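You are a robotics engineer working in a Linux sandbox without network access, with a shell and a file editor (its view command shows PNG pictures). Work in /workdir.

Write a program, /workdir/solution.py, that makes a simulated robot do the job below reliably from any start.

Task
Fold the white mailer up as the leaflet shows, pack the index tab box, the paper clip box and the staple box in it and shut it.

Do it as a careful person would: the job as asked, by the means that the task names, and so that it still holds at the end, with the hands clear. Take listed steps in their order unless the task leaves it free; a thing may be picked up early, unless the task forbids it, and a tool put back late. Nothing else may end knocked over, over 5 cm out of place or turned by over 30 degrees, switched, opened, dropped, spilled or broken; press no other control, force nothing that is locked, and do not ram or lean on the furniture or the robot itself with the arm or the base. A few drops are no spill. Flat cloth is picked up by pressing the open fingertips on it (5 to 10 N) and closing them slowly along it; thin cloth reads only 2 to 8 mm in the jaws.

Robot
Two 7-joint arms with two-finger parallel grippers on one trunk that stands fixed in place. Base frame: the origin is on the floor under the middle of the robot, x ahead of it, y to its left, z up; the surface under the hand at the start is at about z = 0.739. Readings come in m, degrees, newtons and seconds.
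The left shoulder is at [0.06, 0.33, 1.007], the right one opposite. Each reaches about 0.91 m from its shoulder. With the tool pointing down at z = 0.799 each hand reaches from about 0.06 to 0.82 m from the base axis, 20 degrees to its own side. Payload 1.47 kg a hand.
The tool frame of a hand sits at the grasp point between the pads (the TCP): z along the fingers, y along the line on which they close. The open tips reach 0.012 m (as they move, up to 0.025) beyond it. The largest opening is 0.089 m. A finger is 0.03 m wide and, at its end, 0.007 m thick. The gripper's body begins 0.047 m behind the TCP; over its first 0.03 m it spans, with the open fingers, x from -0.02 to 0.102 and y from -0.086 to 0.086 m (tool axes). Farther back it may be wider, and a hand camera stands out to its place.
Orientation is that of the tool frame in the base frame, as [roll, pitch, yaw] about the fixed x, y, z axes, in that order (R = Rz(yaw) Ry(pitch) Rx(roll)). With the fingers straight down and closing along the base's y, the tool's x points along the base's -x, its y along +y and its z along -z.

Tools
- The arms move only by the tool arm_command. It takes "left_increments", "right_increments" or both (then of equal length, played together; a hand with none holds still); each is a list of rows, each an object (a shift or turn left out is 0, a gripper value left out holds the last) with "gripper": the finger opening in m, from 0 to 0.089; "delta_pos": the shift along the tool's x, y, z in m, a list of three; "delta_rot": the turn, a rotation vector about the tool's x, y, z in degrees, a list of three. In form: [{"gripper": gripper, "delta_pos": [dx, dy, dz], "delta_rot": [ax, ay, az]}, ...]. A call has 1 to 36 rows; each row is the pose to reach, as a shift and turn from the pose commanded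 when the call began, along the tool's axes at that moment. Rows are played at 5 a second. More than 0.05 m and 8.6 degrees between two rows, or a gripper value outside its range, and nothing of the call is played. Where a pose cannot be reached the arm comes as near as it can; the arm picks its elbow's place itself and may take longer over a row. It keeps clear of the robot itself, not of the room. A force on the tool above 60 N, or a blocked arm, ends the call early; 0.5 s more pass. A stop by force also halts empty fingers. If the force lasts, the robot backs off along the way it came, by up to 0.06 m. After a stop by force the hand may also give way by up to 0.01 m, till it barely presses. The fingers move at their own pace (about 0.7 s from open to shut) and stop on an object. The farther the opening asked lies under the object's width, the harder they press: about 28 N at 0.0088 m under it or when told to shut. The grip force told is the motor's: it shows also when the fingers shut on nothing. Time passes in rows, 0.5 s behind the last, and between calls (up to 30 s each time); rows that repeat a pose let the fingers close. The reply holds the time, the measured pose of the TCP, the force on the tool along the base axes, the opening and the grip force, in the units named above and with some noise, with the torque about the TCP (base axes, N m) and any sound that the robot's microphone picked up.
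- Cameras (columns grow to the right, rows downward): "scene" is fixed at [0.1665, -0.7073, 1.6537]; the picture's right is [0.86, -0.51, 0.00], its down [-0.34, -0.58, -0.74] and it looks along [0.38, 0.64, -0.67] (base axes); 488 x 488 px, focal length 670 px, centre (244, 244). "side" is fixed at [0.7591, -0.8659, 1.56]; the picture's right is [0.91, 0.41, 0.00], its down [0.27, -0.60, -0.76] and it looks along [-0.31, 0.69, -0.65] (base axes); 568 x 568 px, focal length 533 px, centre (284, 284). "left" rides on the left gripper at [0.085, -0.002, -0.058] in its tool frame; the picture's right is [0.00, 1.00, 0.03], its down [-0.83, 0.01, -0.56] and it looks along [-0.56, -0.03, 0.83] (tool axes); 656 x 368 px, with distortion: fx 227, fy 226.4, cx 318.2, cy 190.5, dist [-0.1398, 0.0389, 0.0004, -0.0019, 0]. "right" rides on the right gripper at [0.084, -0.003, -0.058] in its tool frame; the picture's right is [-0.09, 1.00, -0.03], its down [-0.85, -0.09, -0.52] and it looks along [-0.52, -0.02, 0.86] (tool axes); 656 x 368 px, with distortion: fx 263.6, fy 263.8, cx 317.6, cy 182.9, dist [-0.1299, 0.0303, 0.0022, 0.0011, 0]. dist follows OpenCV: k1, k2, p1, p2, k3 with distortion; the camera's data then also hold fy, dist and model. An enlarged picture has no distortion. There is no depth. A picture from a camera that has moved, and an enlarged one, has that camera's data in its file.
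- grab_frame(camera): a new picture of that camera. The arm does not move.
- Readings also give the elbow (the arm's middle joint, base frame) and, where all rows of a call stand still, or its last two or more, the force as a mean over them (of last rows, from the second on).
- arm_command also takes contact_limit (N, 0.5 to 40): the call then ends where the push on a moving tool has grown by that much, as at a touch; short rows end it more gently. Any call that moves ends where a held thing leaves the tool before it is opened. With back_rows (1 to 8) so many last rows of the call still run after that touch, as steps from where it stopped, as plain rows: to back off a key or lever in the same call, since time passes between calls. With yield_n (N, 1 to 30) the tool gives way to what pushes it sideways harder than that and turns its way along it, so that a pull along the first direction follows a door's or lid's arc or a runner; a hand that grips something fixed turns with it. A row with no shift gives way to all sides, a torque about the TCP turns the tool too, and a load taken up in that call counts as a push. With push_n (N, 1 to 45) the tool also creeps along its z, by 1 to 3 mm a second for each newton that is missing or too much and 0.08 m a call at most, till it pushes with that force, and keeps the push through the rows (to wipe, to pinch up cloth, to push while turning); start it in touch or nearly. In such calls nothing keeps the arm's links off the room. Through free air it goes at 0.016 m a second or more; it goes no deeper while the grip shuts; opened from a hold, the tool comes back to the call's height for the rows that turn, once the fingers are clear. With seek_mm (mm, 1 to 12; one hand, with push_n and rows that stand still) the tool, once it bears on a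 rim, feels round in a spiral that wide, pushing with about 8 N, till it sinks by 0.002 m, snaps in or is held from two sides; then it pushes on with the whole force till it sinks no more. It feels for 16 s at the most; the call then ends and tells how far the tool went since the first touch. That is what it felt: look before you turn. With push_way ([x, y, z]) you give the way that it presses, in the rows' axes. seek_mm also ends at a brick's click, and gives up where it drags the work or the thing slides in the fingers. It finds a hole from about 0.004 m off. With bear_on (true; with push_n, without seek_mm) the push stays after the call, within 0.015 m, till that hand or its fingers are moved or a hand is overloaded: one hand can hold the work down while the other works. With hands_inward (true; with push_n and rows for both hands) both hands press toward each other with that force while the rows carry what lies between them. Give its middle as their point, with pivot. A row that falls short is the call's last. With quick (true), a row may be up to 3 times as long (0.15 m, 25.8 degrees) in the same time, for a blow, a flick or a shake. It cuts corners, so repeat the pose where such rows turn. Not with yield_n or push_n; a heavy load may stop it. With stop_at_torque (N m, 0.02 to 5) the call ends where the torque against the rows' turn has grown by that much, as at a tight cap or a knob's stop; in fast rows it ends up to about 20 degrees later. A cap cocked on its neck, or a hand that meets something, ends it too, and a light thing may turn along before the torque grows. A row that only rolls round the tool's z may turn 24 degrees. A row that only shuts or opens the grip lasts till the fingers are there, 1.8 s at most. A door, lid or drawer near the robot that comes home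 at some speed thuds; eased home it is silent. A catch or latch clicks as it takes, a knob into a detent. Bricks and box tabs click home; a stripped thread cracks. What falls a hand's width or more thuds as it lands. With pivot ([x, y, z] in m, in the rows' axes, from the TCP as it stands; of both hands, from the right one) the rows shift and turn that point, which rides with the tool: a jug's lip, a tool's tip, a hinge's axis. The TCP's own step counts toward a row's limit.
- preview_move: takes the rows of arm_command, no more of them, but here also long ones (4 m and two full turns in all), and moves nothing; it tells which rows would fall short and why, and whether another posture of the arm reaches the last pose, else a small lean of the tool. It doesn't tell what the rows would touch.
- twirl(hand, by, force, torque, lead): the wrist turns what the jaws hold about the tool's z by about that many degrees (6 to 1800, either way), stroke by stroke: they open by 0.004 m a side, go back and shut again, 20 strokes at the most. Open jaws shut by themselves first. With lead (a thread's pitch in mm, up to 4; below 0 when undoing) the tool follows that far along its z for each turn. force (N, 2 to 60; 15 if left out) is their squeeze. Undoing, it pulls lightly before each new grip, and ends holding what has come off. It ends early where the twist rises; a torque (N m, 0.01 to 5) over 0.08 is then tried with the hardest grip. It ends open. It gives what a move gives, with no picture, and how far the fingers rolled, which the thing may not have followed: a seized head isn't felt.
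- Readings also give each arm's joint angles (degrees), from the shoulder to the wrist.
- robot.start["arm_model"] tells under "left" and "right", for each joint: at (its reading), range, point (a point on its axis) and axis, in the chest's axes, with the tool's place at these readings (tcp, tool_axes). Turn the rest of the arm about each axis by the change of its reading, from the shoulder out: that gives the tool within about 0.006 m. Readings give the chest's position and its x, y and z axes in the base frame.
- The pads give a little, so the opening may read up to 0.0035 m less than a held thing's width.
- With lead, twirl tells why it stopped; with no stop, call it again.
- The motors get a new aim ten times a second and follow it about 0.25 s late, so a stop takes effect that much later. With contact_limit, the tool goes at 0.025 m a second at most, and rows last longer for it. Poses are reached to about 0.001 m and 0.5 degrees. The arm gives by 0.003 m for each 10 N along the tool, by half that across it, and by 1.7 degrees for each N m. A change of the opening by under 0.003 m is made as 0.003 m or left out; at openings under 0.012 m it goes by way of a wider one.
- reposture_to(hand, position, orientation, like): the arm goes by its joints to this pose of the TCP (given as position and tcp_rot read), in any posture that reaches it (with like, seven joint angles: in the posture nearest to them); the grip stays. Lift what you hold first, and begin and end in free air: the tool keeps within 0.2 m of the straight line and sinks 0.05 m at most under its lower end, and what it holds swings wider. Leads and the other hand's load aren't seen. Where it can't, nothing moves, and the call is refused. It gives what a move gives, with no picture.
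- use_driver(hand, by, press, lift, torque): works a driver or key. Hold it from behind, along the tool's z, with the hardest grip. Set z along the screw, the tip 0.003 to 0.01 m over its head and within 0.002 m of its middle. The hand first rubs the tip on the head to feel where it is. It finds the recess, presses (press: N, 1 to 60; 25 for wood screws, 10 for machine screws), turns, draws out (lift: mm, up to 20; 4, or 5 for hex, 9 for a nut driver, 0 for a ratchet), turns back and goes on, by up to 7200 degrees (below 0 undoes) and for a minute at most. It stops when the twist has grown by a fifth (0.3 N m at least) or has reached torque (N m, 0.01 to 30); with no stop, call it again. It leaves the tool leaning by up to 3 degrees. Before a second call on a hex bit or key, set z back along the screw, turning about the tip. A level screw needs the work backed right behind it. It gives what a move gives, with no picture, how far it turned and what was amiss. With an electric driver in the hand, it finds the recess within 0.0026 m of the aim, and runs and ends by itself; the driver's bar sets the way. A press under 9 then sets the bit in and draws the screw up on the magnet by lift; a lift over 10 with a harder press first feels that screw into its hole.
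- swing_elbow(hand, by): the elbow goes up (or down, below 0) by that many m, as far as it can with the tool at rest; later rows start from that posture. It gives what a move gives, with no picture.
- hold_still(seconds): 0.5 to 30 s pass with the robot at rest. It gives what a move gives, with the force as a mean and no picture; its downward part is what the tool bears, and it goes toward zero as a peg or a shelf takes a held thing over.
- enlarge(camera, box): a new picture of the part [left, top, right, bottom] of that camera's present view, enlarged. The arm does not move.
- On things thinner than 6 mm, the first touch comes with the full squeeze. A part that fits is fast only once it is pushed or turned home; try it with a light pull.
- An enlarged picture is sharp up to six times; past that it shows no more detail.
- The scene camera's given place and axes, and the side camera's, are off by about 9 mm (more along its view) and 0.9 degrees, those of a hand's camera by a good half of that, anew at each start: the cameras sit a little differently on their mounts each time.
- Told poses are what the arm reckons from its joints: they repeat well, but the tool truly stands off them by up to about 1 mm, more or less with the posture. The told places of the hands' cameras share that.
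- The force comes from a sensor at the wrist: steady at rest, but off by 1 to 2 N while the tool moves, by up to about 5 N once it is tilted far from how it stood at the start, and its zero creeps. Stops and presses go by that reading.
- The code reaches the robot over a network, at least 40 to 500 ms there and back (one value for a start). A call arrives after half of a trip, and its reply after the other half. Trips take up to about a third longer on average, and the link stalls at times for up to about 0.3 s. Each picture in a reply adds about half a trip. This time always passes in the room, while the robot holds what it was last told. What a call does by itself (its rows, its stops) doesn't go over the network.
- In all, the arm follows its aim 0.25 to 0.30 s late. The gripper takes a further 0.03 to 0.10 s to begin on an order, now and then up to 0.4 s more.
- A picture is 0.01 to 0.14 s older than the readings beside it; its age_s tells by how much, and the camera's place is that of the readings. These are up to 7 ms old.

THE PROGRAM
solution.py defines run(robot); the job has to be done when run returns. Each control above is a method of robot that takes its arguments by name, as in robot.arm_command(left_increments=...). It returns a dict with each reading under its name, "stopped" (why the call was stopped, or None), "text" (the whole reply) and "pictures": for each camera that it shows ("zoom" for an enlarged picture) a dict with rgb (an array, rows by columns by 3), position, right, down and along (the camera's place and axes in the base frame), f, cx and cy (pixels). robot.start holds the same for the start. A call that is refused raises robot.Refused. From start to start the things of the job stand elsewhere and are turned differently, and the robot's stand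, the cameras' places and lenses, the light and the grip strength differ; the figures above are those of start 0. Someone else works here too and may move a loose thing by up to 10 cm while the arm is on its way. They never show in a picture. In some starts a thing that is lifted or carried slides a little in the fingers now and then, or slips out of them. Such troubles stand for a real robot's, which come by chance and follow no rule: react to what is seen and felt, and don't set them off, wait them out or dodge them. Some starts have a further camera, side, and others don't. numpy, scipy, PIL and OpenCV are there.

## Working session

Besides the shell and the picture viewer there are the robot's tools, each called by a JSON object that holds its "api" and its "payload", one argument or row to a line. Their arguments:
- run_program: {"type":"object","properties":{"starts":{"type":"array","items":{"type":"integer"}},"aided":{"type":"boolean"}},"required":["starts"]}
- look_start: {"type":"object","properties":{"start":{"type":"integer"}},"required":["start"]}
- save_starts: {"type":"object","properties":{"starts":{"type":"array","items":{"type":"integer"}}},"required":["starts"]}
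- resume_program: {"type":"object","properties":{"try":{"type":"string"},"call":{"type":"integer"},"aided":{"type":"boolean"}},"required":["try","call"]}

Start 0 reads:
time: 0.0
left_position: [0.4962, 0.2029, 0.9946]
left_tcp_rot: [179.9, 0.0, -179.9]
left_ft_force: [0.0, 0.0, 0.0]
left_wrist_torque: [0.0, 0.0, 0.0]
left_opening: 0.0887
left_grasp_force: 0.1
left_joint angles: [29.5, -3.9, -12.8, 116.6, -1.0, 67.2, -162.9]
left_elbow: [0.0931, 0.325, 1.3029]
right_position: [0.336, -0.6195, 1.0278]
right_tcp_rot: [179.9, -0.1, -179.9]
right_ft_force: [0.0, 0.0, 0.0]
right_wrist_torque: [0.0, 0.0, 0.0]
right_opening: 0.0887
right_grasp_force: 0.0
right_joint angles: [-39.9, -15.1, -5.8, 122.5, -1.6, 72.8, 134.9]
right_elbow: [0.037, -0.3171, 1.3029]
chest position: [0.0001, -0.0001, 1.0071]
chest axes: [[1.0, 0.0005, 0.0], [-0.0005, 1.0, 0.0], [0.0, 0.0, 1.0]]
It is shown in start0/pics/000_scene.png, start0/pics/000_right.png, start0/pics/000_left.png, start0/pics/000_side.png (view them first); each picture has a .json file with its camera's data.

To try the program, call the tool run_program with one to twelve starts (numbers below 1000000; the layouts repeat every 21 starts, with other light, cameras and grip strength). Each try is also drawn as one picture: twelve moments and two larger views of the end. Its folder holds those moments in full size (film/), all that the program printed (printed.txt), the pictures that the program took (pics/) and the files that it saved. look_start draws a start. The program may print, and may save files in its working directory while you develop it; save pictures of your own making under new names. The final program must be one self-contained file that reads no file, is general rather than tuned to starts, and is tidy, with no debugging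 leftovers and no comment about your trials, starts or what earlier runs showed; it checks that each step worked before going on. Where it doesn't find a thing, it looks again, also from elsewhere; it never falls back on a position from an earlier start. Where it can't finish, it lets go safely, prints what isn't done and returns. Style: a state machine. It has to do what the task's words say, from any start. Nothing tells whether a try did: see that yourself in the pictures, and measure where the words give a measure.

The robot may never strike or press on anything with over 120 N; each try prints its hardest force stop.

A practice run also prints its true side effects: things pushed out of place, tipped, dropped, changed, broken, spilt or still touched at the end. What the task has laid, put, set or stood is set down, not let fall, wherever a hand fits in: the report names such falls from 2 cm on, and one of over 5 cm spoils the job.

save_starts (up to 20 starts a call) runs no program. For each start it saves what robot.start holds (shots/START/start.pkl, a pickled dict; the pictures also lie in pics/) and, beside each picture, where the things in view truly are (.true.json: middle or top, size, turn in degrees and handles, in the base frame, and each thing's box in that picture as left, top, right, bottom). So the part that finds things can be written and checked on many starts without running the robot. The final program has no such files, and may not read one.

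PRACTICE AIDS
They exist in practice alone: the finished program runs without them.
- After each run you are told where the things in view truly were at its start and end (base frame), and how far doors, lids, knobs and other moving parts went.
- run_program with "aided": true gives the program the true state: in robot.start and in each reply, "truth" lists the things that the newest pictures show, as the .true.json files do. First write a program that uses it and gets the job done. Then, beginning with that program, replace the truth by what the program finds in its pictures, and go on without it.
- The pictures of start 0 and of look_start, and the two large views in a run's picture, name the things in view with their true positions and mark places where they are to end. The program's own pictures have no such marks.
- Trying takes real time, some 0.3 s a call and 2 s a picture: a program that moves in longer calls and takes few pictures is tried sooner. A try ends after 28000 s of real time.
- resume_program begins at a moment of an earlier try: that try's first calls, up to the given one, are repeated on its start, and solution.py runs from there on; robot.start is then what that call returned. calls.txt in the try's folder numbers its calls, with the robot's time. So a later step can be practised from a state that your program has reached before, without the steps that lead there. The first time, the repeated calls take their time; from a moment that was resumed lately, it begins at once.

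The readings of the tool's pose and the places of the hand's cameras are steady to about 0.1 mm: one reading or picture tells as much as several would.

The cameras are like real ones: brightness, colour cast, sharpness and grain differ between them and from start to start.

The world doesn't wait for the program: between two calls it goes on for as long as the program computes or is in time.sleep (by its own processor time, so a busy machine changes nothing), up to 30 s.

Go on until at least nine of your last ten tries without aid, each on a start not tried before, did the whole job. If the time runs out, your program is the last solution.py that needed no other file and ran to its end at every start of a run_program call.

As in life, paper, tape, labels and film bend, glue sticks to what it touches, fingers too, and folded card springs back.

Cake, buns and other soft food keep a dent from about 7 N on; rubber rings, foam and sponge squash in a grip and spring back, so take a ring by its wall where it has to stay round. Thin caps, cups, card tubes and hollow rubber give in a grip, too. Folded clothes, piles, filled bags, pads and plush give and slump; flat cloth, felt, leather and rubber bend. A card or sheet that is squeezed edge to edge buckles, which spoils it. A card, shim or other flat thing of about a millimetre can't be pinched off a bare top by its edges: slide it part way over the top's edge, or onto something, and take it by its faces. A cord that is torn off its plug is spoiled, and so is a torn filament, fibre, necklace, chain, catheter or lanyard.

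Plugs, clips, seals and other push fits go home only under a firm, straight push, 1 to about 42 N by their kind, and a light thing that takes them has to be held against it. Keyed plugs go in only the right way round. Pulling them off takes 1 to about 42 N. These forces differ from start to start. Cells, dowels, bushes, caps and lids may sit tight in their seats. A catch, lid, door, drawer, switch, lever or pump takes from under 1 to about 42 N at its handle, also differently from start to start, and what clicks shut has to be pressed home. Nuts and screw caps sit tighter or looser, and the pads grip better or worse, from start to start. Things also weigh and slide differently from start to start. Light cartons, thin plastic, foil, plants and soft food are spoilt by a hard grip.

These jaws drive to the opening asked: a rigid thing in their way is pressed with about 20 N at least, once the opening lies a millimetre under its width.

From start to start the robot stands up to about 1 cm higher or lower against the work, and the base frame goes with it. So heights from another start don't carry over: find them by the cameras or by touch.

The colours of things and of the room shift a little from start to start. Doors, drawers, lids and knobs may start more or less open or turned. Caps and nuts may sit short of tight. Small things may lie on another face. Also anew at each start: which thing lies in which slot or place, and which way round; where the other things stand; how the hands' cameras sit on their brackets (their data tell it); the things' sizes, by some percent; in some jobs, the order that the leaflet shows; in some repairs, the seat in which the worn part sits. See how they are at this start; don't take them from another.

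```bash
cd /workdir; ls -laR . | head -50; cat start0/pics/*.json; nproc; free -g; python3 -V
```

```text
.:
total 16
drwxr-xr-x  4 agent agent 4096 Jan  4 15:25 .
drwxr-xr-x 22 root  root  4096 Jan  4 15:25 ..
drwxr-xr-x  2 agent agent 4096 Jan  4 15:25 pics
drwxr-xr-x  3 agent agent 4096 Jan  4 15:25 start0

./pics:
total 8
drwxr-xr-x 2 agent agent 4096 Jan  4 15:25 .
drwxr-xr-x 4 agent agent 4096 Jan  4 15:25 ..

./start0:
total 12
drwxr-xr-x 3 agent agent 4096 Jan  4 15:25 .
drwxr-xr-x 4 agent agent 4096 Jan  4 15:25 ..
drwxr-xr-x 2 agent agent 4096 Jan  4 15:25 pics

./start0/pics:
total 1552
drwxr-xr-x 2 agent agent   4096 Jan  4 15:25 .
drwxr-xr-x 3 agent agent   4096 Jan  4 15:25 ..
-rw-r--r-- 1 agent agent    278 Jan  1  1970 000_left.json
-rw-r--r-- 1 agent agent 348778 Jan  1  1970 000_left.png
-rw-r--r-- 1 agent agent    277 Jan  1  1970 000_right.json
-rw-r--r-- 1 agent agent 356935 Jan  1  1970 000_right.png
-rw-r--r-- 1 agent agent    199 Jan  1  1970 000_scene.json
-rw-r--r-- 1 agent agent 358590 Jan  1  1970 000_scene.png
-rw-r--r-- 1 agent agent    195 Jan  1  1970 000_side.json
-rw-r--r-- 1 agent agent 489106 Jan  1  1970 000_side.png
{"position": [0.4113, 0.2014, 1.0529], "right": [0.0028, 0.9996, -0.0287], "down": [0.8272, 0.0138, 0.5617], "along": [0.5619, -0.0253, -0.8268], "f": 227.0, "cx": 318.2, "cy": 190.5, "fy": 226.4, "dist": [-0.1398, 0.0389, 0.0004, -0.0019, 0], "model": "radial", "age_s": 0.089}{"position": [0.253, -0.6237, 1.0869], "right": [0.0851, 0.9958, 0.0323], "down": [0.8534, -0.0896, 0.5135], "along": [0.5142, -0.0161, -0.8574], "f": 263.6, "cx": 317.6, "cy": 182.9, "fy": 263.8, "dist": [-0.1299, 0.0303, 0.0022, 0.0011, 0], "model": "radial", "age_s": 0.081}{"position": [0.1665, -0.7073, 1.6537], "right": [0.8603, -0.5099, 0.0],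 "down": [-0.3418, -0.5767, -0.7421], "along": [0.3783, 0.6384, -0.6703], "f": 670.4, "cx": 244.0, "cy": 244.0, "age_s": 0.079}{"position": [0.7591, -0.8659, 1.56], "right": [0.9098, 0.415, 0.0], "down": [0.2717, -0.5956, -0.7559], "along": [-0.3137, 0.6878, -0.6546], "f": 533.4, "cx": 284.0, "cy": 284.0, "age_s": 0.109}2
               total        used        free      shared  buff/cache   available
Mem:               3           0           3           0           0           3
Swap:              0           0           0
Python 3.13.15
```

View /workdir/start0/pics/000_scene.png

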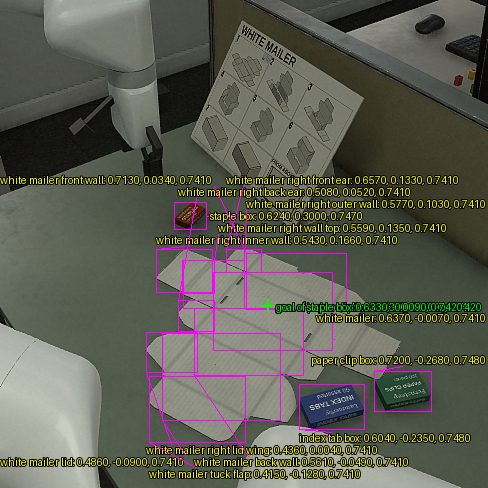

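View /workdir/start0/pics/000_side.png

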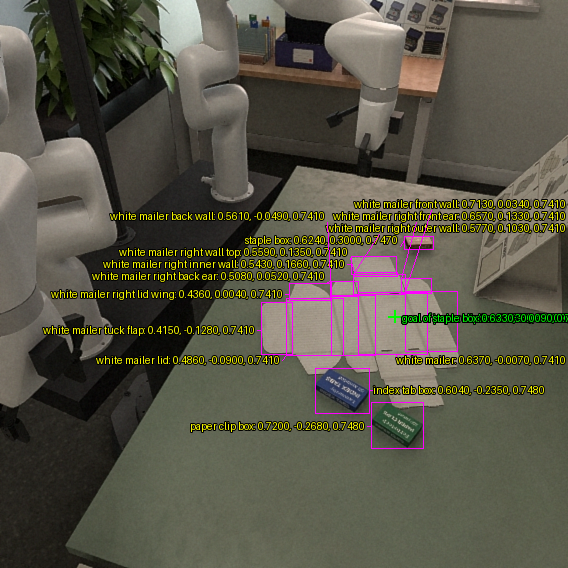

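View /workdir/start0/pics/000_left.png

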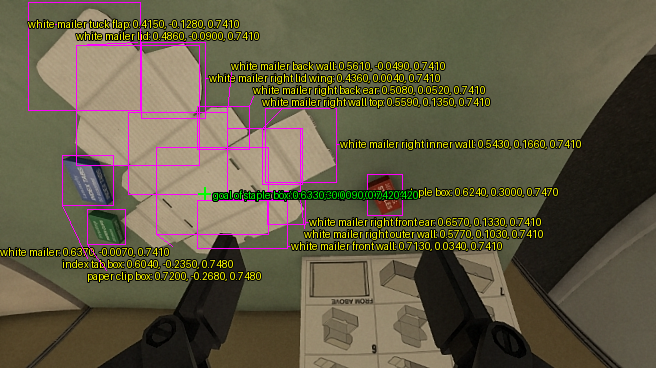

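View /workdir/start0/pics/000_right.png

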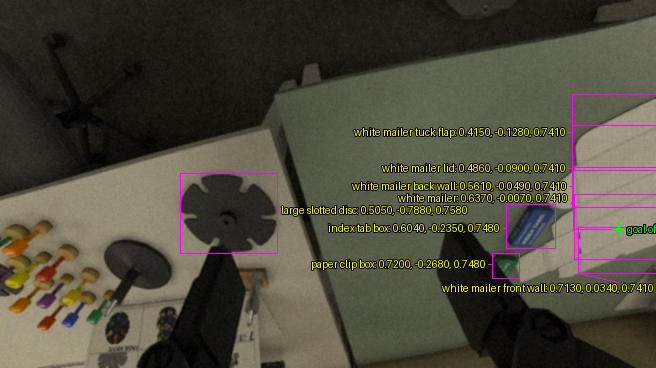

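{"api": "save_starts", "payload": {
  "starts": [0,1,2,3,4,5,6,7,8,9,10,11,12,13,14,15,16,17,18,19]
}}

```text
shots/0: start.pkl, pics/000_scene.true.json, pics/000_right.true.json, pics/000_left.true.json, pics/000_side.true.json
shots/1: start.pkl, pics/000_scene.true.json, pics/000_right.true.json, pics/000_left.true.json, pics/000_side.true.json
shots/2: start.pkl, pics/000_scene.true.json, pics/000_right.true.json, pics/000_left.true.json, pics/000_side.true.json
shots/3: start.pkl, pics/000_scene.true.json, pics/000_right.true.json, pics/000_left.true.json, pics/000_side.true.json
shots/4: start.pkl, pics/000_scene.true.json, pics/000_right.true.json, pics/000_left.true.json, pics/000_side.true.json
shots/5: start.pkl, pics/000_scene.true.json, pics/000_right.true.json, pics/000_left.true.json, pics/000_side.true.json
shots/6: start.pkl, pics/000_scene.true.json, pics/000_right.true.json, pics/000_left.true.json, pics/000_side.true.json
shots/7: start.pkl, pics/000_scene.true.json, pics/000_right.true.json, pics/000_left.true.json, pics/000_side.true.json
shots/8: start.pkl, pics/000_scene.true.json, pics/000_right.true.json, pics/000_left.true.json, pics/000_side.true.json
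shots/9: start.pkl, pics/000_scene.true.json, pics/000_right.true.json, pics/000_left.true.json, pics/000_side.true.json
shots/10: start.pkl, pics/000_scene.true.json, pics/000_right.true.json, pics/000_left.true.json, pics/000_side.true.json
shots/11: start.pkl, pics/000_scene.true.json, pics/000_right.true.json, pics/000_left.true.json, pics/000_side.true.json
shots/12: start.pkl, pics/000_scene.true.json, pics/000_right.true.json, pics/000_left.true.json, pics/000_side.true.json
shots/13: start.pkl, pics/000_scene.true.json, pics/000_right.true.json, pics/000_left.true.json, pics/000_side.true.json
shots/14: start.pkl, pics/000_scene.true.json, pics/000_right.true.json, pics/000_left.true.json, pics/000_side.true.json
shots/15: start.pkl, pics/000_scene.true.json, pics/000_right.true.json, pics/000_left.true.json, pics/000_side.true.json
shots/16: start.pkl, pics/000_scene.true.json, pics/000_right.true.json, pics/000_left.true.json, pics/000_side.true.json
shots/17: start.pkl, pics/000_scene.true.json, pics/000_right.true.json, pics/000_left.true.json, pics/000_side.true.json
shots/18: start.pkl, pics/000_scene.true.json, pics/000_right.true.json, pics/000_left.true.json, pics/000_side.true.json
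shots/19: start.pkl, pics/000_scene.true.json, pics/000_right.true.json, pics/000_left.true.json, pics/000_side.true.json
```

```bash
cd /workdir; ls -la shots/0 shots/0/pics; for c in scene left; do echo $c; cat shots/0/pics/000_$c.true.json; echo; done; python3 -c "
import pickle
d=pickle.load(open('shots/0/start.pkl','rb'))
for k,v in d.items():
    if k=='pictures':
        for c,p in v.items(): print(c,{a:(b if a!='rgb' else b.shape) for a,b in p.items()})
    else: print(k,v)
"; pip list 2>/dev/null
```

```text
shots/0:
total 3076
drwxr-xr-x  3 agent agent    4096 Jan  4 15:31 .
drwxr-xr-x 22 agent agent    4096 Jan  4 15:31 ..
drwxr-xr-x  2 agent agent    4096 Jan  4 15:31 pics
-rw-r--r--  1 agent agent 3135996 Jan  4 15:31 start.pkl

shots/0/pics:
total 1536
drwxr-xr-x 2 agent agent   4096 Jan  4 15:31 .
drwxr-xr-x 3 agent agent   4096 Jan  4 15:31 ..
-rw-r--r-- 1 agent agent    278 Jan  1  1970 000_left.json
-rw-r--r-- 1 agent agent 334856 Jan  1  1970 000_left.png
-rw-r--r-- 1 agent agent   3318 Jan  1  1970 000_left.true.json
-rw-r--r-- 1 agent agent    277 Jan  1  1970 000_right.json
-rw-r--r-- 1 agent agent 362827 Jan  1  1970 000_right.png
-rw-r--r-- 1 agent agent   3151 Jan  1  1970 000_right.true.json
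-rw-r--r-- 1 agent agent    199 Jan  1  1970 000_scene.json
-rw-r--r-- 1 agent agent 338184 Jan  1  1970 000_scene.png
-rw-r--r-- 1 agent agent   3326 Jan  1  1970 000_scene.true.json
-rw-r--r-- 1 agent agent    195 Jan  1  1970 000_side.json
-rw-r--r-- 1 agent agent 489194 Jan  1  1970 000_side.png
-rw-r--r-- 1 agent agent   3326 Jan  1  1970 000_side.true.json
scene
{"time_s": 0.0, "things": [{"name": "white mailer", "centre": [0.637, -0.007, 0.741], "size": [0.186, 0.108, 0.003], "yaw": 119.0, "tilt": 0, "foot_top_z": [0.739, 0.742], "box": [213, 272, 332, 350]}, {"name": "index tab box", "centre": [0.604, -0.235, 0.748], "size": [0.09, 0.05, 0.016], "yaw": 167.0, "tilt": 0, "foot_top_z": [0.739, 0.756], "box": [299, 384, 364, 429]}, {"name": "white mailer inside", "top": [0.633, -0.009, 0.742], "size": [0.142, 0.081], "yaw": 119.0}, {"name": "paper clip box", "centre": [0.72, -0.268, 0.748], "size": [0.076, 0.05, 0.018], "yaw": 164.0, "tilt": 0, "foot_top_z": [0.739, 0.757], "box": [374, 371, 431, 411]}, {"name": "staple box", "centre": [0.624, 0.3, 0.747], "size": [0.064, 0.037, 0.015], "yaw": 29.0, "tilt": 0, "foot_top_z": [0.739, 0.754], "box": [174, 202, 206, 229]}, {"name": "white mailer right inner wall", "centre": [0.543, 0.166, 0.741], "handles": [[0.531, 0.187, 0.741]], "moves": "turns", "axis": [0.88, 0.48, 0.0], "pivot": [0.558, 0.138, 0.741], "now": 0.0, "shut_open": [90.0, 0.0], "box": [156, 249, 212, 292]}, {"name": "white mailer right wall top", "centre": [0.559, 0.135, 0.741], "moves": "turns", "axis": [0.88, 0.48, 0.0], "pivot": [0.561, 0.132, 0.741], "now": 0.0, "shut_open": [90.0, 0.0], "box": [182, 260, 214, 293]}, {"name": "white mailer right outer wall", "centre": [0.577, 0.103, 0.741], "moves": "turns", "axis": [0.88, 0.48, 0.0], "pivot": [0.592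, 0.074, 0.741], "now": -0.0, "shut_open": [90.0, 0.0], "box": [183, 260, 244, 308]}, {"name": "white mailer right back ear", "centre": [0.508, 0.052, 0.741], "handles": [[0.502, 0.069, 0.741]], "moves": "turns", "axis": [0.88, 0.48, 0.0], "pivot": [0.517, 0.03, 0.741], "now": 0.0, "shut_open": [90.0, 0.0], "box": [178, 300, 214, 331]}, {"name": "white mailer right front ear", "centre": [0.657, 0.133, 0.741], "handles": [[0.645, 0.147, 0.741]], "moves": "turns", "axis": [0.88, 0.48, 0.0], "pivot": [0.671, 0.113, 0.741], "now": -0.0, "shut_open": [90.0, 0.0], "box": [226, 249, 261, 272]}, {"name": "white mailer right lid wing", "centre": [0.436, 0.004, 0.741], "handles": [[0.415, 0.02, 0.741]], "moves": "turns", "axis": [0.88, 0.48, 0.0], "pivot": [0.449, -0.017, 0.741], "now": 0.0, "shut_open": [90.0, 0.0], "box": [146, 332, 197, 372]}, {"name": "white mailer back wall", "centre": [0.561, -0.049, 0.741], "moves": "turns", "axis": [-0.48, 0.88, 0.0], "pivot": [0.59, -0.033, 0.741], "now": -0.0, "shut_open": [90.0, 0.0], "box": [194, 308, 303, 375]}, {"name": "large slotted disc", "centre": [0.505, -0.788, 0.758], "size": [0.161, 0.16, 0.017], "yaw": -67.0, "tilt": 0, "foot_top_z": [0.749, 0.766]}, {"name": "white mailer front wall", "centre": [0.713, 0.034, 0.741], "moves": "turns", "axis": [0.48, -0.88, 0.0], "pivot": [0.684, 0.018, 0.741], "now": 0.0, "shut_open": [90.0, 0.0], "box": [246, 253, 346, 309]}, {"name": "white mailer lid", "centre": [0.486, -0.09, 0.741], "moves": "turns", "axis": [-0.48, 0.88, 0.0], "pivot": [0.532, -0.064, 0.741], "now": -0.0, "shut_open": [90.0, 0.0], "box": [162, 333, 280, 420]}, {"name": "white mailer tuck flap", "centre": [0.415, -0.128, 0.741], "handles": [[0.397, -0.138, 0.741]], "moves": "turns", "axis": [-0.48, 0.88, 0.0], "pivot":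 [0.441, -0.114, 0.741], "now": -0.0, "shut_open": [90.0, 0.0], "box": [149, 376, 245, 442]}]}
left
{"time_s": 0.0, "things": [{"name": "white mailer", "centre": [0.637, -0.007, 0.741], "size": [0.186, 0.108, 0.003], "yaw": 119.0, "tilt": 0, "foot_top_z": [0.739, 0.742], "box": [156, 147, 268, 234]}, {"name": "index tab box", "centre": [0.604, -0.235, 0.748], "size": [0.09, 0.05, 0.016], "yaw": 167.0, "tilt": 0, "foot_top_z": [0.739, 0.756], "box": [62, 155, 113, 205]}, {"name": "white mailer inside", "top": [0.633, -0.009, 0.742], "size": [0.142, 0.081], "yaw": 119.0}, {"name": "paper clip box", "centre": [0.72, -0.268, 0.748], "size": [0.076, 0.05, 0.018], "yaw": 164.0, "tilt": 0, "foot_top_z": [0.739, 0.757], "box": [87, 209, 125, 244]}, {"name": "staple box", "centre": [0.624, 0.3, 0.747], "size": [0.064, 0.037, 0.015], "yaw": 29.0, "tilt": 0, "foot_top_z": [0.739, 0.754], "box": [367, 174, 402, 215]}, {"name": "white mailer right inner wall", "centre": [0.543, 0.166, 0.741], "handles": [[0.531, 0.187, 0.741]], "moves": "turns", "axis": [0.88, 0.48, 0.0], "pivot": [0.558, 0.138, 0.741], "now": 0.0, "shut_open": [90.0, 0.0], "box": [265, 108, 336, 182]}, {"name": "white mailer right wall top", "centre": [0.559, 0.135, 0.741], "moves": "turns", "axis": [0.88, 0.48, 0.0], "pivot": [0.561, 0.132, 0.741], "now": 0.0, "shut_open": [90.0, 0.0], "box": [262, 128, 302, 184]}, {"name": "white mailer right outer wall", "centre": [0.577, 0.103, 0.741], "moves": "turns", "axis": [0.88, 0.48, 0.0], "pivot": [0.592, 0.074, 0.741], "now": -0.0, "shut_open": [90.0, 0.0], "box": [227, 128, 300, 199]}, {"name": "white mailer right back ear", "centre": [0.508, 0.052, 0.741], "handles": [[0.502, 0.069, 0.741]], "moves": "turns", "axis": [0.88, 0.48, 0.0], "pivot": [0.517, 0.03, 0.741], "now":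 0.0, "shut_open": [90.0, 0.0], "box": [197, 106, 249, 149]}, {"name": "white mailer right front ear", "centre": [0.657, 0.133, 0.741], "handles": [[0.645, 0.147, 0.741]], "moves": "turns", "axis": [0.88, 0.48, 0.0], "pivot": [0.671, 0.113, 0.741], "now": -0.0, "shut_open": [90.0, 0.0], "box": [267, 191, 305, 224]}, {"name": "white mailer right lid wing", "centre": [0.436, 0.004, 0.741], "handles": [[0.415, 0.02, 0.741]], "moves": "turns", "axis": [0.88, 0.48, 0.0], "pivot": [0.449, -0.017, 0.741], "now": 0.0, "shut_open": [90.0, 0.0], "box": [141, 42, 205, 118]}, {"name": "white mailer back wall", "centre": [0.561, -0.049, 0.741], "moves": "turns", "axis": [-0.48, 0.88, 0.0], "pivot": [0.59, -0.033, 0.741], "now": -0.0, "shut_open": [90.0, 0.0], "box": [128, 112, 227, 194]}, {"name": "large slotted disc", "centre": [0.505, -0.788, 0.758], "size": [0.161, 0.16, 0.017], "yaw": -67.0, "tilt": 0, "foot_top_z": [0.749, 0.766]}, {"name": "white mailer front wall", "centre": [0.713, 0.034, 0.741], "moves": "turns", "axis": [0.48, -0.88, 0.0], "pivot": [0.684, 0.018, 0.741], "now": 0.0, "shut_open": [90.0, 0.0], "box": [197, 200, 287, 248]}, {"name": "white mailer lid", "centre": [0.486, -0.09, 0.741], "moves": "turns", "axis": [-0.48, 0.88, 0.0], "pivot": [0.532, -0.064, 0.741], "now": -0.0, "shut_open": [90.0, 0.0], "box": [76, 45, 199, 165]}, {"name": "white mailer tuck flap", "centre": [0.415, -0.128, 0.741], "handles": [[0.397, -0.138, 0.741]], "moves": "turns", "axis": [-0.48, 0.88, 0.0], "pivot": [0.441, -0.114, 0.741], "now": -0.0, "shut_open": [90.0, 0.0], "box": [28, 2, 140, 110]}]}
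stopped None
text time: 0.0
left_position: [0.4962, 0.2029, 0.9946]
left_tcp_rot: [179.9, 0.0, -179.9]
left_ft_force: [0.0, 0.0, 0.0]
left_wrist_torque: [0.0, 0.0, 0.0]
left_opening: 0.0887
left_grasp_force: 0.1
left_joint angles: [29.5, -3.9, -12.8, 116.6, -1.0, 67.2, -162.9]
left_elbow: [0.0931, 0.325, 1.3029]
right_position: [0.336, -0.6195, 1.0278]
right_tcp_rot: [179.9, -0.1, -179.9]
right_ft_force: [0.0, 0.0, 0.0]
right_wrist_torque: [0.0, 0.0, 0.0]
right_opening: 0.0887
right_grasp_force: 0.0
right_joint angles: [-39.9, -15.1, -5.8, 122.5, -1.6, 72.8, 134.9]
right_elbow: [0.037, -0.3171, 1.3029]
chest position: [0.0001, -0.0001, 1.0071]
chest axes: [[1.0, 0.0005, 0.0], [-0.0005, 1.0, 0.0], [0.0, 0.0, 1.0]]
time 0.0
left_position [0.4962, 0.2029, 0.9946]
left_tcp_rot [179.9, 0.0, -179.9]
left_ft_force [0.0, 0.0, 0.0]
left_wrist_torque [0.0, 0.0, 0.0]
left_opening 0.0887
left_grasp_force 0.1
left_joint angles [29.5, -3.9, -12.8, 116.6, -1.0, 67.2, -162.9]
left_elbow [0.0931, 0.325, 1.3029]
right_position [0.336, -0.6195, 1.0278]
right_tcp_rot [179.9, -0.1, -179.9]
right_ft_force [0.0, 0.0, 0.0]
right_wrist_torque [0.0, 0.0, 0.0]
right_opening 0.0887
right_grasp_force 0.0
right_joint angles [-39.9, -15.1, -5.8, 122.5, -1.6, 72.8, 134.9]
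right_elbow [0.037, -0.3171, 1.3029]
chest position [0.0001, -0.0001, 1.0071]
chest axes [[1.0, 0.0005, 0.0], [-0.0005, 1.0, 0.0], [0.0, 0.0, 1.0]]
scene {'position': array([ 0.1665, -0.7073,  1.6537]), 'right': array([ 0.8603, -0.5099,  0.    ]), 'down': array([-0.3418, -0.5767, -0.7421]), 'along': array([ 0.3783,  0.6384, -0.6703]), 'f': 670.4, 'cx': 244.0, 'cy': 244.0, 'age_s': 0.079, 'rgb': (488, 488, 3)}
right {'position': array([ 0.253 , -0.6237,  1.0869]), 'right': array([0.0851, 0.9958, 0.0323]), 'down': array([ 0.8534, -0.0896,  0.5135]), 'along': array([ 0.5142, -0.0161, -0.8574]), 'f': 263.6, 'cx': 317.6, 'cy': 182.9, 'fy': 263.8, 'dist': array([-0.1299,  0.0303,  0.0022,  0.0011,  0.    ]), 'model': 'radial', 'age_s': 0.081, 'rgb': (368, 656, 3)}
left {'position': array([0.4113, 0.2014, 1.0529]), 'right': array([ 0.0028,  0.9996, -0.0287]), 'down': array([0.8272, 0.0138, 0.5617]), 'along': array([ 0.5619, -0.0253, -0.8268]), 'f': 227.0, 'cx': 318.2, 'cy': 190.5, 'fy': 226.4, 'dist': array([-0.1398,  0.0389,  0.0004, -0.0019,  0.    ]), 'model': 'radial', 'age_s': 0.089, 'rgb': (368, 656, 3)}
side {'position': array([ 0.7591, -0.8659,  1.56  ]), 'right': array([0.9098, 0.415 , 0.    ]), 'down': array([ 0.2717, -0.5956, -0.7559]), 'along': array([-0.3137,  0.6878, -0.6546]), 'f': 533.4, 'cx': 284.0, 'cy': 284.0, 'age_s': 0.109, 'rgb': (568, 568, 3)}
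arm_model {'left': {'at': [29.52, -3.89, -12.84, 116.61, -1.01, 67.24, -162.86], 'range': [[-175.0, 175.0], [-116.0, 118.0], [-175.0, 175.0], [-3.0, 181.0], [-175.0, 175.0], [-95.0, 178.0], [-175.0, 175.0]], 'point': [[0.06, 0.33, 0.0], [0.06, 0.33, 0.0], [0.0427, 0.3398, 0.2923], [0.0929, 0.3248, 0.2958], [0.4238, 0.2245, 0.2344], [0.4238, 0.2245, 0.2344], [0.4964, 0.2023, 0.1374]], 'axis': [[0.0, 0.0, -1.0], [0.4927, 0.8702, 0.0], [0.059, -0.0334, -0.9977], [0.2874, 0.9577, -0.0151], [-0.8812, 0.2706, 0.3877], [0.294, 0.9558, 0.0012], [0.0005, -0.0014, 1.0]], 'slides': [False, False, False, False, False, False, False], 'tcp': [0.4963, 0.2025, -0.0124], 'tool_axes': [[-1.0, -0.0007, 0.0005], [-0.0007, 1.0, 0.0014], [-0.0005, 0.0014, -1.0]]}, 'right': {'at': [-39.86, -15.15, -5.82, 122.46, -1.56, 72.8, 134.94], 'range': [[-175.0, 175.0], [-116.0, 118.0], [-175.0, 175.0], [-3.0, 181.0], [-175.0, 175.0], [-95.0, 178.0], [-175.0, 175.0]], 'point': [[0.06, -0.33, 0.0], [0.06, -0.33, 0.0], [0.0012, -0.2809, 0.2828], [0.0365, -0.3173, 0.2965], [0.2824, -0.5664, 0.2681], [0.2824, -0.5664, 0.2681], [0.336, -0.6199, 0.1709]], 'axis': [[0.0, 0.0, 1.0], [0.641, 0.7676, 0.0], [-0.2006, 0.1675, 0.9653], [0.7128, 0.7009, 0.0265], [0.6747, -0.6749, -0.2987], [0.7073, 0.7069, 0.0006], [-0.0018, 0.0026, -1.0]], 'slides': [False, False, False, False, False, False, False], 'tcp': [0.3357, -0.6195, 0.0211], 'tool_axes': [[-1.0, -0.0008, 0.0018], [-0.0008, 1.0, 0.0026], [-0.0018, 0.0026, -1.0]]}}
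```

```bash
cd /workdir; python3 -c "
import json,glob,pickle
for s in range(20):
    t=json.load(open(f'shots/{s}/pics/000_scene.true.json'))['things']
    d=pickle.load(open(f'shots/{s}/start.pkl','rb'))
    print(s, list(d['pictures']), d['left_position'], d['right_position'], d['chest position'], d['pictures']['scene']['position'])
    for x in t:
        if 'size' in x: print('    ',x['name'],x.get('centre',x.get('top')),x['size'],x['yaw'],x.get('tilt'),x.get('foot_top_z'))
"; python3 -c "
import sys,importlib
for m in ['numpy','scipy','cv2','PIL','matplotlib','mujoco','torch','sklearn','numba']:
    try: print(m, importlib.import_module(m).__version__)
    except Exception as e: print(m,'NO')
"; which gcc g++ cc
python3 -c "
from PIL import Image
W=Image.new('RGB',(488*4,488*3))
for s in range(12):
    W.paste(Image.open(f'/workdir/shots/{s}/pics/000_scene.png'),(488*(s%4),488*(s//4)))
W.save('/tmp/m.png')
"
```

```text
0 ['scene', 'right', 'left', 'side'] [0.4962, 0.2029, 0.9946] [0.336, -0.6195, 1.0278] [0.0001, -0.0001, 1.0071] [ 0.1665 -0.7073  1.6537]
     white mailer [0.637, -0.007, 0.741] [0.186, 0.108, 0.003] 119.0 0 [0.739, 0.742]
     index tab box [0.604, -0.235, 0.748] [0.09, 0.05, 0.016] 167.0 0 [0.739, 0.756]
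     white mailer inside [0.633, -0.009, 0.742] [0.142, 0.081] 119.0 None None
     paper clip box [0.72, -0.268, 0.748] [0.076, 0.05, 0.018] 164.0 0 [0.739, 0.757]
     staple box [0.624, 0.3, 0.747] [0.064, 0.037, 0.015] 29.0 0 [0.739, 0.754]
     large slotted disc [0.505, -0.788, 0.758] [0.161, 0.16, 0.017] -67.0 0 [0.749, 0.766]
1 ['scene', 'right', 'left', 'side'] [0.4331, 0.1628, 1.0535] [0.5464, -0.327, 1.0052] [0.0001, 0.0, 1.0071] [-0.027  -0.5123  1.4241]
     white mailer [0.577, -0.094, 0.745] [0.186, 0.108, 0.003] 62.0 0 [0.743, 0.746]
     index tab box [0.614, -0.349, 0.751] [0.095, 0.053, 0.016] 115.0 0 [0.743, 0.759]
     white mailer inside [0.574, -0.092, 0.746] [0.142, 0.081] 62.0 None None
     paper clip box [0.732, -0.202, 0.753] [0.067, 0.044, 0.018] -155.0 0 [0.743, 0.762]
     staple box [0.749, 0.296, 0.752] [0.068, 0.039, 0.016] 57.0 0 [0.743, 0.76]
2 ['scene', 'right', 'left', 'side'] [0.4438, 0.1315, 1.0045] [0.4605, -0.1824, 1.0644] [0.0, 0.0, 1.0072] [0.2341 0.8775 1.4317]
     white mailer [0.675, 0.019, 0.75] [0.186, 0.108, 0.003] 116.0 0 [0.749, 0.752]
     index tab box [0.771, -0.277, 0.757] [0.084, 0.046, 0.016] -175.0 0 [0.749, 0.765]
     white mailer inside [0.672, 0.018, 0.752] [0.142, 0.081] 116.0 None None
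     paper clip box [0.654, 0.344, 0.758] [0.071, 0.046, 0.017] 121.0 0 [0.749, 0.766]
     staple box [0.622, -0.222, 0.757] [0.069, 0.04, 0.015] -146.0 0 [0.749, 0.764]
3 ['scene', 'right', 'left', 'side'] [0.3752, 0.1121, 1.0782] [0.5198, -0.2605, 0.9927] [-0.0002, 0.0001, 1.0071] [0.3319 0.9478 1.3971]
     white mailer [0.615, -0.018, 0.738] [0.186, 0.108, 0.003] 111.0 0 [0.737, 0.74]
     index tab box [0.648, -0.339, 0.745] [0.088, 0.049, 0.017] -50.0 0 [0.737, 0.753]
     white mailer inside [0.611, -0.019, 0.74] [0.142, 0.081] 111.0 None None
     paper clip box [0.497, 0.319, 0.745] [0.071, 0.047, 0.016] -104.0 0 [0.737, 0.753]
     staple box [0.574, -0.254, 0.744] [0.065, 0.037, 0.016] 93.0 0 [0.737, 0.752]
4 ['scene', 'right', 'left', 'side'] [0.4629, 0.1772, 1.0053] [0.5071, -0.2764, 1.0167] [-0.0, 0.0001, 1.007] [ 0.8982 -0.4245  1.5891]
     white mailer [0.602, -0.057, 0.734] [0.186, 0.108, 0.003] 32.0 0 [0.733, 0.736]
     index tab box [0.856, -0.114, 0.741] [0.087, 0.049, 0.016] 180.0 0 [0.733, 0.749]
     white mailer inside [0.6, -0.053, 0.736] [0.142, 0.081] 32.0 None None
     paper clip box [0.651, 0.346, 0.74] [0.071, 0.047, 0.016] -43.0 0 [0.733, 0.748]
     staple box [0.561, -0.268, 0.74] [0.061, 0.035, 0.015] 118.0 0 [0.733, 0.748]
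5 ['scene', 'right', 'left', 'side'] [0.437, 0.1539, 1.0268] [0.4064, -0.2217, 1.0303] [0.0, 0.0001, 1.007] [0.2735 1.0911 1.7958]
     white mailer [0.54, -0.046, 0.751] [0.186, 0.108, 0.003] -68.0 0 [0.75, 0.753]
     index tab box [0.886, -0.343, 0.757] [0.087, 0.048, 0.016] 169.0 0 [0.75, 0.765]
     white mailer inside [0.543, -0.045, 0.753] [0.142, 0.081] -68.0 None None
     paper clip box [0.524, 0.33, 0.758] [0.071, 0.047, 0.017] -17.0 0 [0.75, 0.766]
     staple box [0.415, -0.259, 0.758] [0.064, 0.037, 0.016] -91.0 0 [0.75, 0.766]
6 ['scene', 'right', 'left', 'side'] [0.424, 0.1856, 1.0197] [0.3998, -0.2338, 1.0644] [0.0001, -0.0001, 1.0072] [0.3847 0.768  1.5336]
     white mailer [0.647, -0.03, 0.738] [0.186, 0.108, 0.003] 45.0 0 [0.737, 0.74]
     index tab box [0.669, 0.376, 0.745] [0.092, 0.051, 0.016] 28.0 0 [0.737, 0.753]
     white mailer inside [0.644, -0.027, 0.74] [0.142, 0.081] 45.0 None None
     paper clip box [0.615, -0.296, 0.745] [0.072, 0.047, 0.016] 93.0 0 [0.737, 0.753]
     staple box [0.747, -0.183, 0.745] [0.07, 0.041, 0.017] 16.0 0 [0.737, 0.754]
7 ['scene', 'right', 'left', 'side'] [0.3764, 0.1078, 1.0693] [0.3824, -0.261, 1.0797] [0.0, -0.0002, 1.0071] [0.3349 1.4767 1.792 ]
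     white mailer [0.493, -0.097, 0.738] [0.186, 0.108, 0.003] 2.0 0 [0.737, 0.74]
     index tab box [0.63, -0.316, 0.745] [0.092, 0.051, 0.015] -8.0 0 [0.737, 0.752]
     white mailer inside [0.493, -0.093, 0.74] [0.142, 0.081] 2.0 None None
     paper clip box [0.85, -0.167, 0.745] [0.074, 0.049, 0.017] -2.0 0 [0.737, 0.754]
     staple box [0.713, 0.242, 0.745] [0.062, 0.036, 0.015] -103.0 0 [0.737, 0.752]
8 ['scene', 'right', 'left', 'side'] [0.3903, 0.0346, 1.062] [0.4751, -0.4485, 0.9873] [0.0, -0.0001, 1.007] [0.3696 0.8599 1.788 ]
     white mailer [0.546, -0.181, 0.748] [0.186, 0.108, 0.003] 82.0 0 [0.746, 0.749]
     index tab box [0.637, 0.094, 0.754] [0.097, 0.054, 0.015] -111.0 0 [0.746, 0.761]
     white mailer inside [0.543, -0.18, 0.749] [0.142, 0.081] 82.0 None None
     paper clip box [0.684, -0.465, 0.756] [0.075, 0.049, 0.018] -133.0 0 [0.746, 0.765]
     staple box [0.59, -0.49, 0.755] [0.062, 0.036, 0.016] 149.0 0 [0.746, 0.763]
9 ['scene', 'right', 'left', 'side'] [0.4499, 0.1083, 1.0032] [0.4437, -0.2301, 1.0557] [0.0, 0.0001, 1.0071] [0.3894 0.867  1.3677]
     white mailer [0.578, -0.143, 0.743] [0.186, 0.108, 0.003] 47.0 0 [0.741, 0.744]
     index tab box [0.784, -0.352, 0.749] [0.086, 0.048, 0.017] -36.0 0 [0.741, 0.758]
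     white mailer inside [0.575, -0.141, 0.744] [0.142, 0.081] 47.0 None None
     paper clip box [0.814, -0.194, 0.75] [0.074, 0.049, 0.017] 1.0 0 [0.741, 0.759]
     staple box [0.688, 0.257, 0.749] [0.068, 0.039, 0.017] 69.0 0 [0.741, 0.758]
10 ['scene', 'right', 'left', 'side'] [0.5599, 0.2103, 0.9887] [0.5135, -0.2596, 1.0038] [-0.0001, 0.0, 1.007] [1.1824 0.2382 1.619 ]
     white mailer [0.519, 0.037, 0.746] [0.186, 0.108, 0.003] 1.0 0 [0.745, 0.748]
     index tab box [0.798, -0.237, 0.753] [0.084, 0.047, 0.016] -95.0 0 [0.745, 0.761]
     white mailer inside [0.519, 0.041, 0.748] [0.142, 0.081] 1.0 None None
     paper clip box [0.622, 0.343, 0.754] [0.076, 0.05, 0.018] 101.0 0 [0.745, 0.763]
     staple box [0.659, -0.111, 0.753] [0.063, 0.036, 0.016] 19.0 0 [0.745, 0.76]
11 ['scene', 'right', 'left', 'side'] [0.4492, 0.3328, 1.0119] [0.454, -0.0907, 0.9784] [0.0, -0.0002, 1.0068] [0.1717 1.2384 1.6783]
     white mailer [0.624, 0.21, 0.739] [0.186, 0.108, 0.003] 63.0 0 [0.737, 0.74]
     index tab box [0.808, 0.156, 0.745] [0.095, 0.053, 0.015] 106.0 0 [0.737, 0.753]
     white mailer inside [0.62, 0.212, 0.74] [0.142, 0.081] 63.0 None None
     paper clip box [0.517, -0.147, 0.746] [0.066, 0.044, 0.018] -44.0 0 [0.737, 0.755]
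     staple box [0.758, 0.005, 0.745] [0.07, 0.04, 0.015] -167.0 0 [0.737, 0.753]
12 ['scene', 'right', 'left', 'side'] [0.4406, 0.1421, 1.0279] [0.5729, -0.3127, 1.0154] [0.0, 0.0, 1.0069] [0.0022 0.8462 1.4519]
     white mailer [0.513, 0.039, 0.737] [0.186, 0.108, 0.003] -90.0 0 [0.736, 0.739]
     index tab box [0.878, -0.277, 0.743] [0.097, 0.054, 0.015] -166.0 0 [0.736, 0.751]
     white mailer inside [0.517, 0.039, 0.739] [0.142, 0.081] -90.0 None None
     paper clip box [0.651, -0.209, 0.744] [0.073, 0.048, 0.017] 108.0 0 [0.736, 0.753]
     staple box [0.388, 0.296, 0.744] [0.069, 0.04, 0.016] -135.0 0 [0.736, 0.752]
13 ['scene', 'right', 'left', 'side'] [0.4466, 0.1218, 0.9973] [0.4525, -0.2553, 0.9834] [-0.0001, 0.0001, 1.0071] [0.3941 0.8144 1.4932]
     white mailer [0.62, -0.024, 0.74] [0.186, 0.108, 0.003] 144.0 0 [0.739, 0.742]
     index tab box [0.562, 0.354, 0.746] [0.094, 0.052, 0.015] -103.0 0 [0.739, 0.754]
     white mailer inside [0.618, -0.028, 0.742] [0.142, 0.081] 144.0 None None
     paper clip box [0.707, -0.211, 0.747] [0.073, 0.048, 0.017] -171.0 0 [0.739, 0.755]
     staple box [0.611, -0.335, 0.747] [0.068, 0.039, 0.016] -94.0 0 [0.739, 0.755]
14 ['scene', 'right', 'left', 'side'] [0.3884, 0.2518, 1.0865] [0.4897, -0.6159, 0.978] [0.0002, 0.0001, 1.0071] [0.3022 0.7336 1.6507]
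     white mailer [0.558, 0.147, 0.746] [0.186, 0.108, 0.003] 135.0 0 [0.745, 0.748]
     index tab box [0.694, -0.142, 0.752] [0.089, 0.05, 0.015] -158.0 0 [0.745, 0.76]
     white mailer inside [0.555, 0.144, 0.748] [0.142, 0.081] 135.0 None None
     paper clip box [0.811, -0.004, 0.754] [0.074, 0.048, 0.018] 24.0 0 [0.745, 0.763]
     staple box [0.713, 0.35, 0.753] [0.064, 0.037, 0.017] -49.0 0 [0.745, 0.762]
     large slotted disc [0.677, -0.743, 0.763] [0.169, 0.168, 0.017] -75.0 0 [0.755, 0.772]
     peg board [0.785, -0.687, 0.778] [0.094, 0.047, 0.024] -76.0 90 [0.755, 0.802]
15 ['scene', 'right', 'left', 'side'] [0.4591, 0.1953, 1.0621] [0.4436, -0.2313, 1.0676] [-0.0001, -0.0001, 1.007] [0.0742 0.7876 1.4476]
     white mailer [0.524, 0.028, 0.734] [0.186, 0.108, 0.003] -107.0 0 [0.732, 0.735]
     index tab box [0.409, 0.287, 0.74] [0.09, 0.05, 0.016] -8.0 0 [0.732, 0.748]
     white mailer inside [0.528, 0.027, 0.735] [0.142, 0.081] -107.0 None None
     paper clip box [0.665, -0.225, 0.74] [0.07, 0.046, 0.016] -91.0 0 [0.732, 0.748]
     staple box [0.515, -0.324, 0.741] [0.071, 0.041, 0.017] 157.0 0 [0.732, 0.749]
16 ['scene', 'right', 'left', 'side'] [0.5474, 0.1976, 0.9859] [0.4333, -0.1628, 1.0419] [-0.0, -0.0, 1.0071] [ 1.0447 -0.5677  1.9959]
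     white mailer [0.547, 0.064, 0.747] [0.186, 0.108, 0.003] 75.0 0 [0.746, 0.749]
     index tab box [0.861, -0.062, 0.754] [0.093, 0.052, 0.017] -39.0 0 [0.746, 0.762]
     white mailer inside [0.543, 0.065, 0.749] [0.142, 0.081] 75.0 None None
     paper clip box [0.587, 0.354, 0.754] [0.071, 0.047, 0.017] 56.0 0 [0.746, 0.763]
     staple box [0.793, -0.363, 0.754] [0.063, 0.036, 0.016] -168.0 0 [0.746, 0.762]
17 ['scene', 'right', 'left', 'side'] [0.4528, 0.0966, 1.024] [0.3976, -0.2368, 1.0495] [0.0, 0.0, 1.0069] [ 0.9872 -0.475   1.569 ]
     white mailer [0.504, -0.1, 0.74] [0.186, 0.108, 0.003] 166.0 0 [0.738, 0.741]
     index tab box [0.686, -0.351, 0.747] [0.094, 0.052, 0.017] -90.0 0 [0.738, 0.755]
     white mailer inside [0.503, -0.104, 0.741] [0.142, 0.081] 166.0 None None
     paper clip box [0.576, 0.343, 0.747] [0.069, 0.045, 0.017] -55.0 0 [0.738, 0.756]
     staple box [0.801, -0.145, 0.746] [0.07, 0.04, 0.016] 131.0 0 [0.738, 0.754]
18 ['scene', 'right', 'left', 'side'] [0.4745, 0.4308, 0.9967] [0.5469, -0.0874, 1.0038] [-0.0001, -0.0001, 1.0071] [1.1704 0.0431 1.6566]
     white mailer [0.523, 0.182, 0.747] [0.186, 0.108, 0.003] -171.0 0 [0.746, 0.749]
     index tab box [0.872, 0.098, 0.753] [0.089, 0.049, 0.015] -167.0 0 [0.746, 0.761]
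     white mailer inside [0.524, 0.178, 0.749] [0.142, 0.081] -171.0 None None
     paper clip box [0.6, 0.485, 0.753] [0.076, 0.05, 0.016] 138.0 0 [0.746, 0.761]
     staple box [0.596, -0.186, 0.754] [0.064, 0.037, 0.017] 119.0 0 [0.746, 0.762]
19 ['scene', 'right', 'left', 'side'] [0.3881, 0.0515, 1.0723] [0.4366, -0.2558, 1.0776] [0.0002, 0.0001, 1.0071] [ 0.4632 -0.827   1.4399]
     white mailer [0.518, -0.089, 0.75] [0.186, 0.108, 0.003] -105.0 0 [0.749, 0.752]
     index tab box [0.602, -0.426, 0.757] [0.095, 0.053, 0.017] -107.0 0 [0.749, 0.765]
     white mailer inside [0.522, -0.09, 0.752] [0.142, 0.081] -105.0 None None
     paper clip box [0.849, -0.23, 0.757] [0.07, 0.046, 0.016] 19.0 0 [0.749, 0.765]
     staple box [0.559, 0.209, 0.757] [0.062, 0.036, 0.016] 7.0 0 [0.749, 0.765]
numpy 2.3.5
scipy 1.16.1
cv2 4.12.0
PIL 12.3.0
matplotlib NO
mujoco 3.10.0
torch NO
sklearn NO
numba NOwhich: no gcc in (/usr/local/sbin:/usr/local/bin:/usr/sbin:/usr/bin:/sbin:/bin)
which: no g++ in (/usr/local/sbin:/usr/local/bin:/usr/sbin:/usr/bin:/sbin:/bin)
which: no cc in (/usr/local/sbin:/usr/local/bin:/usr/sbin:/usr/bin:/sbin:/bin)
```

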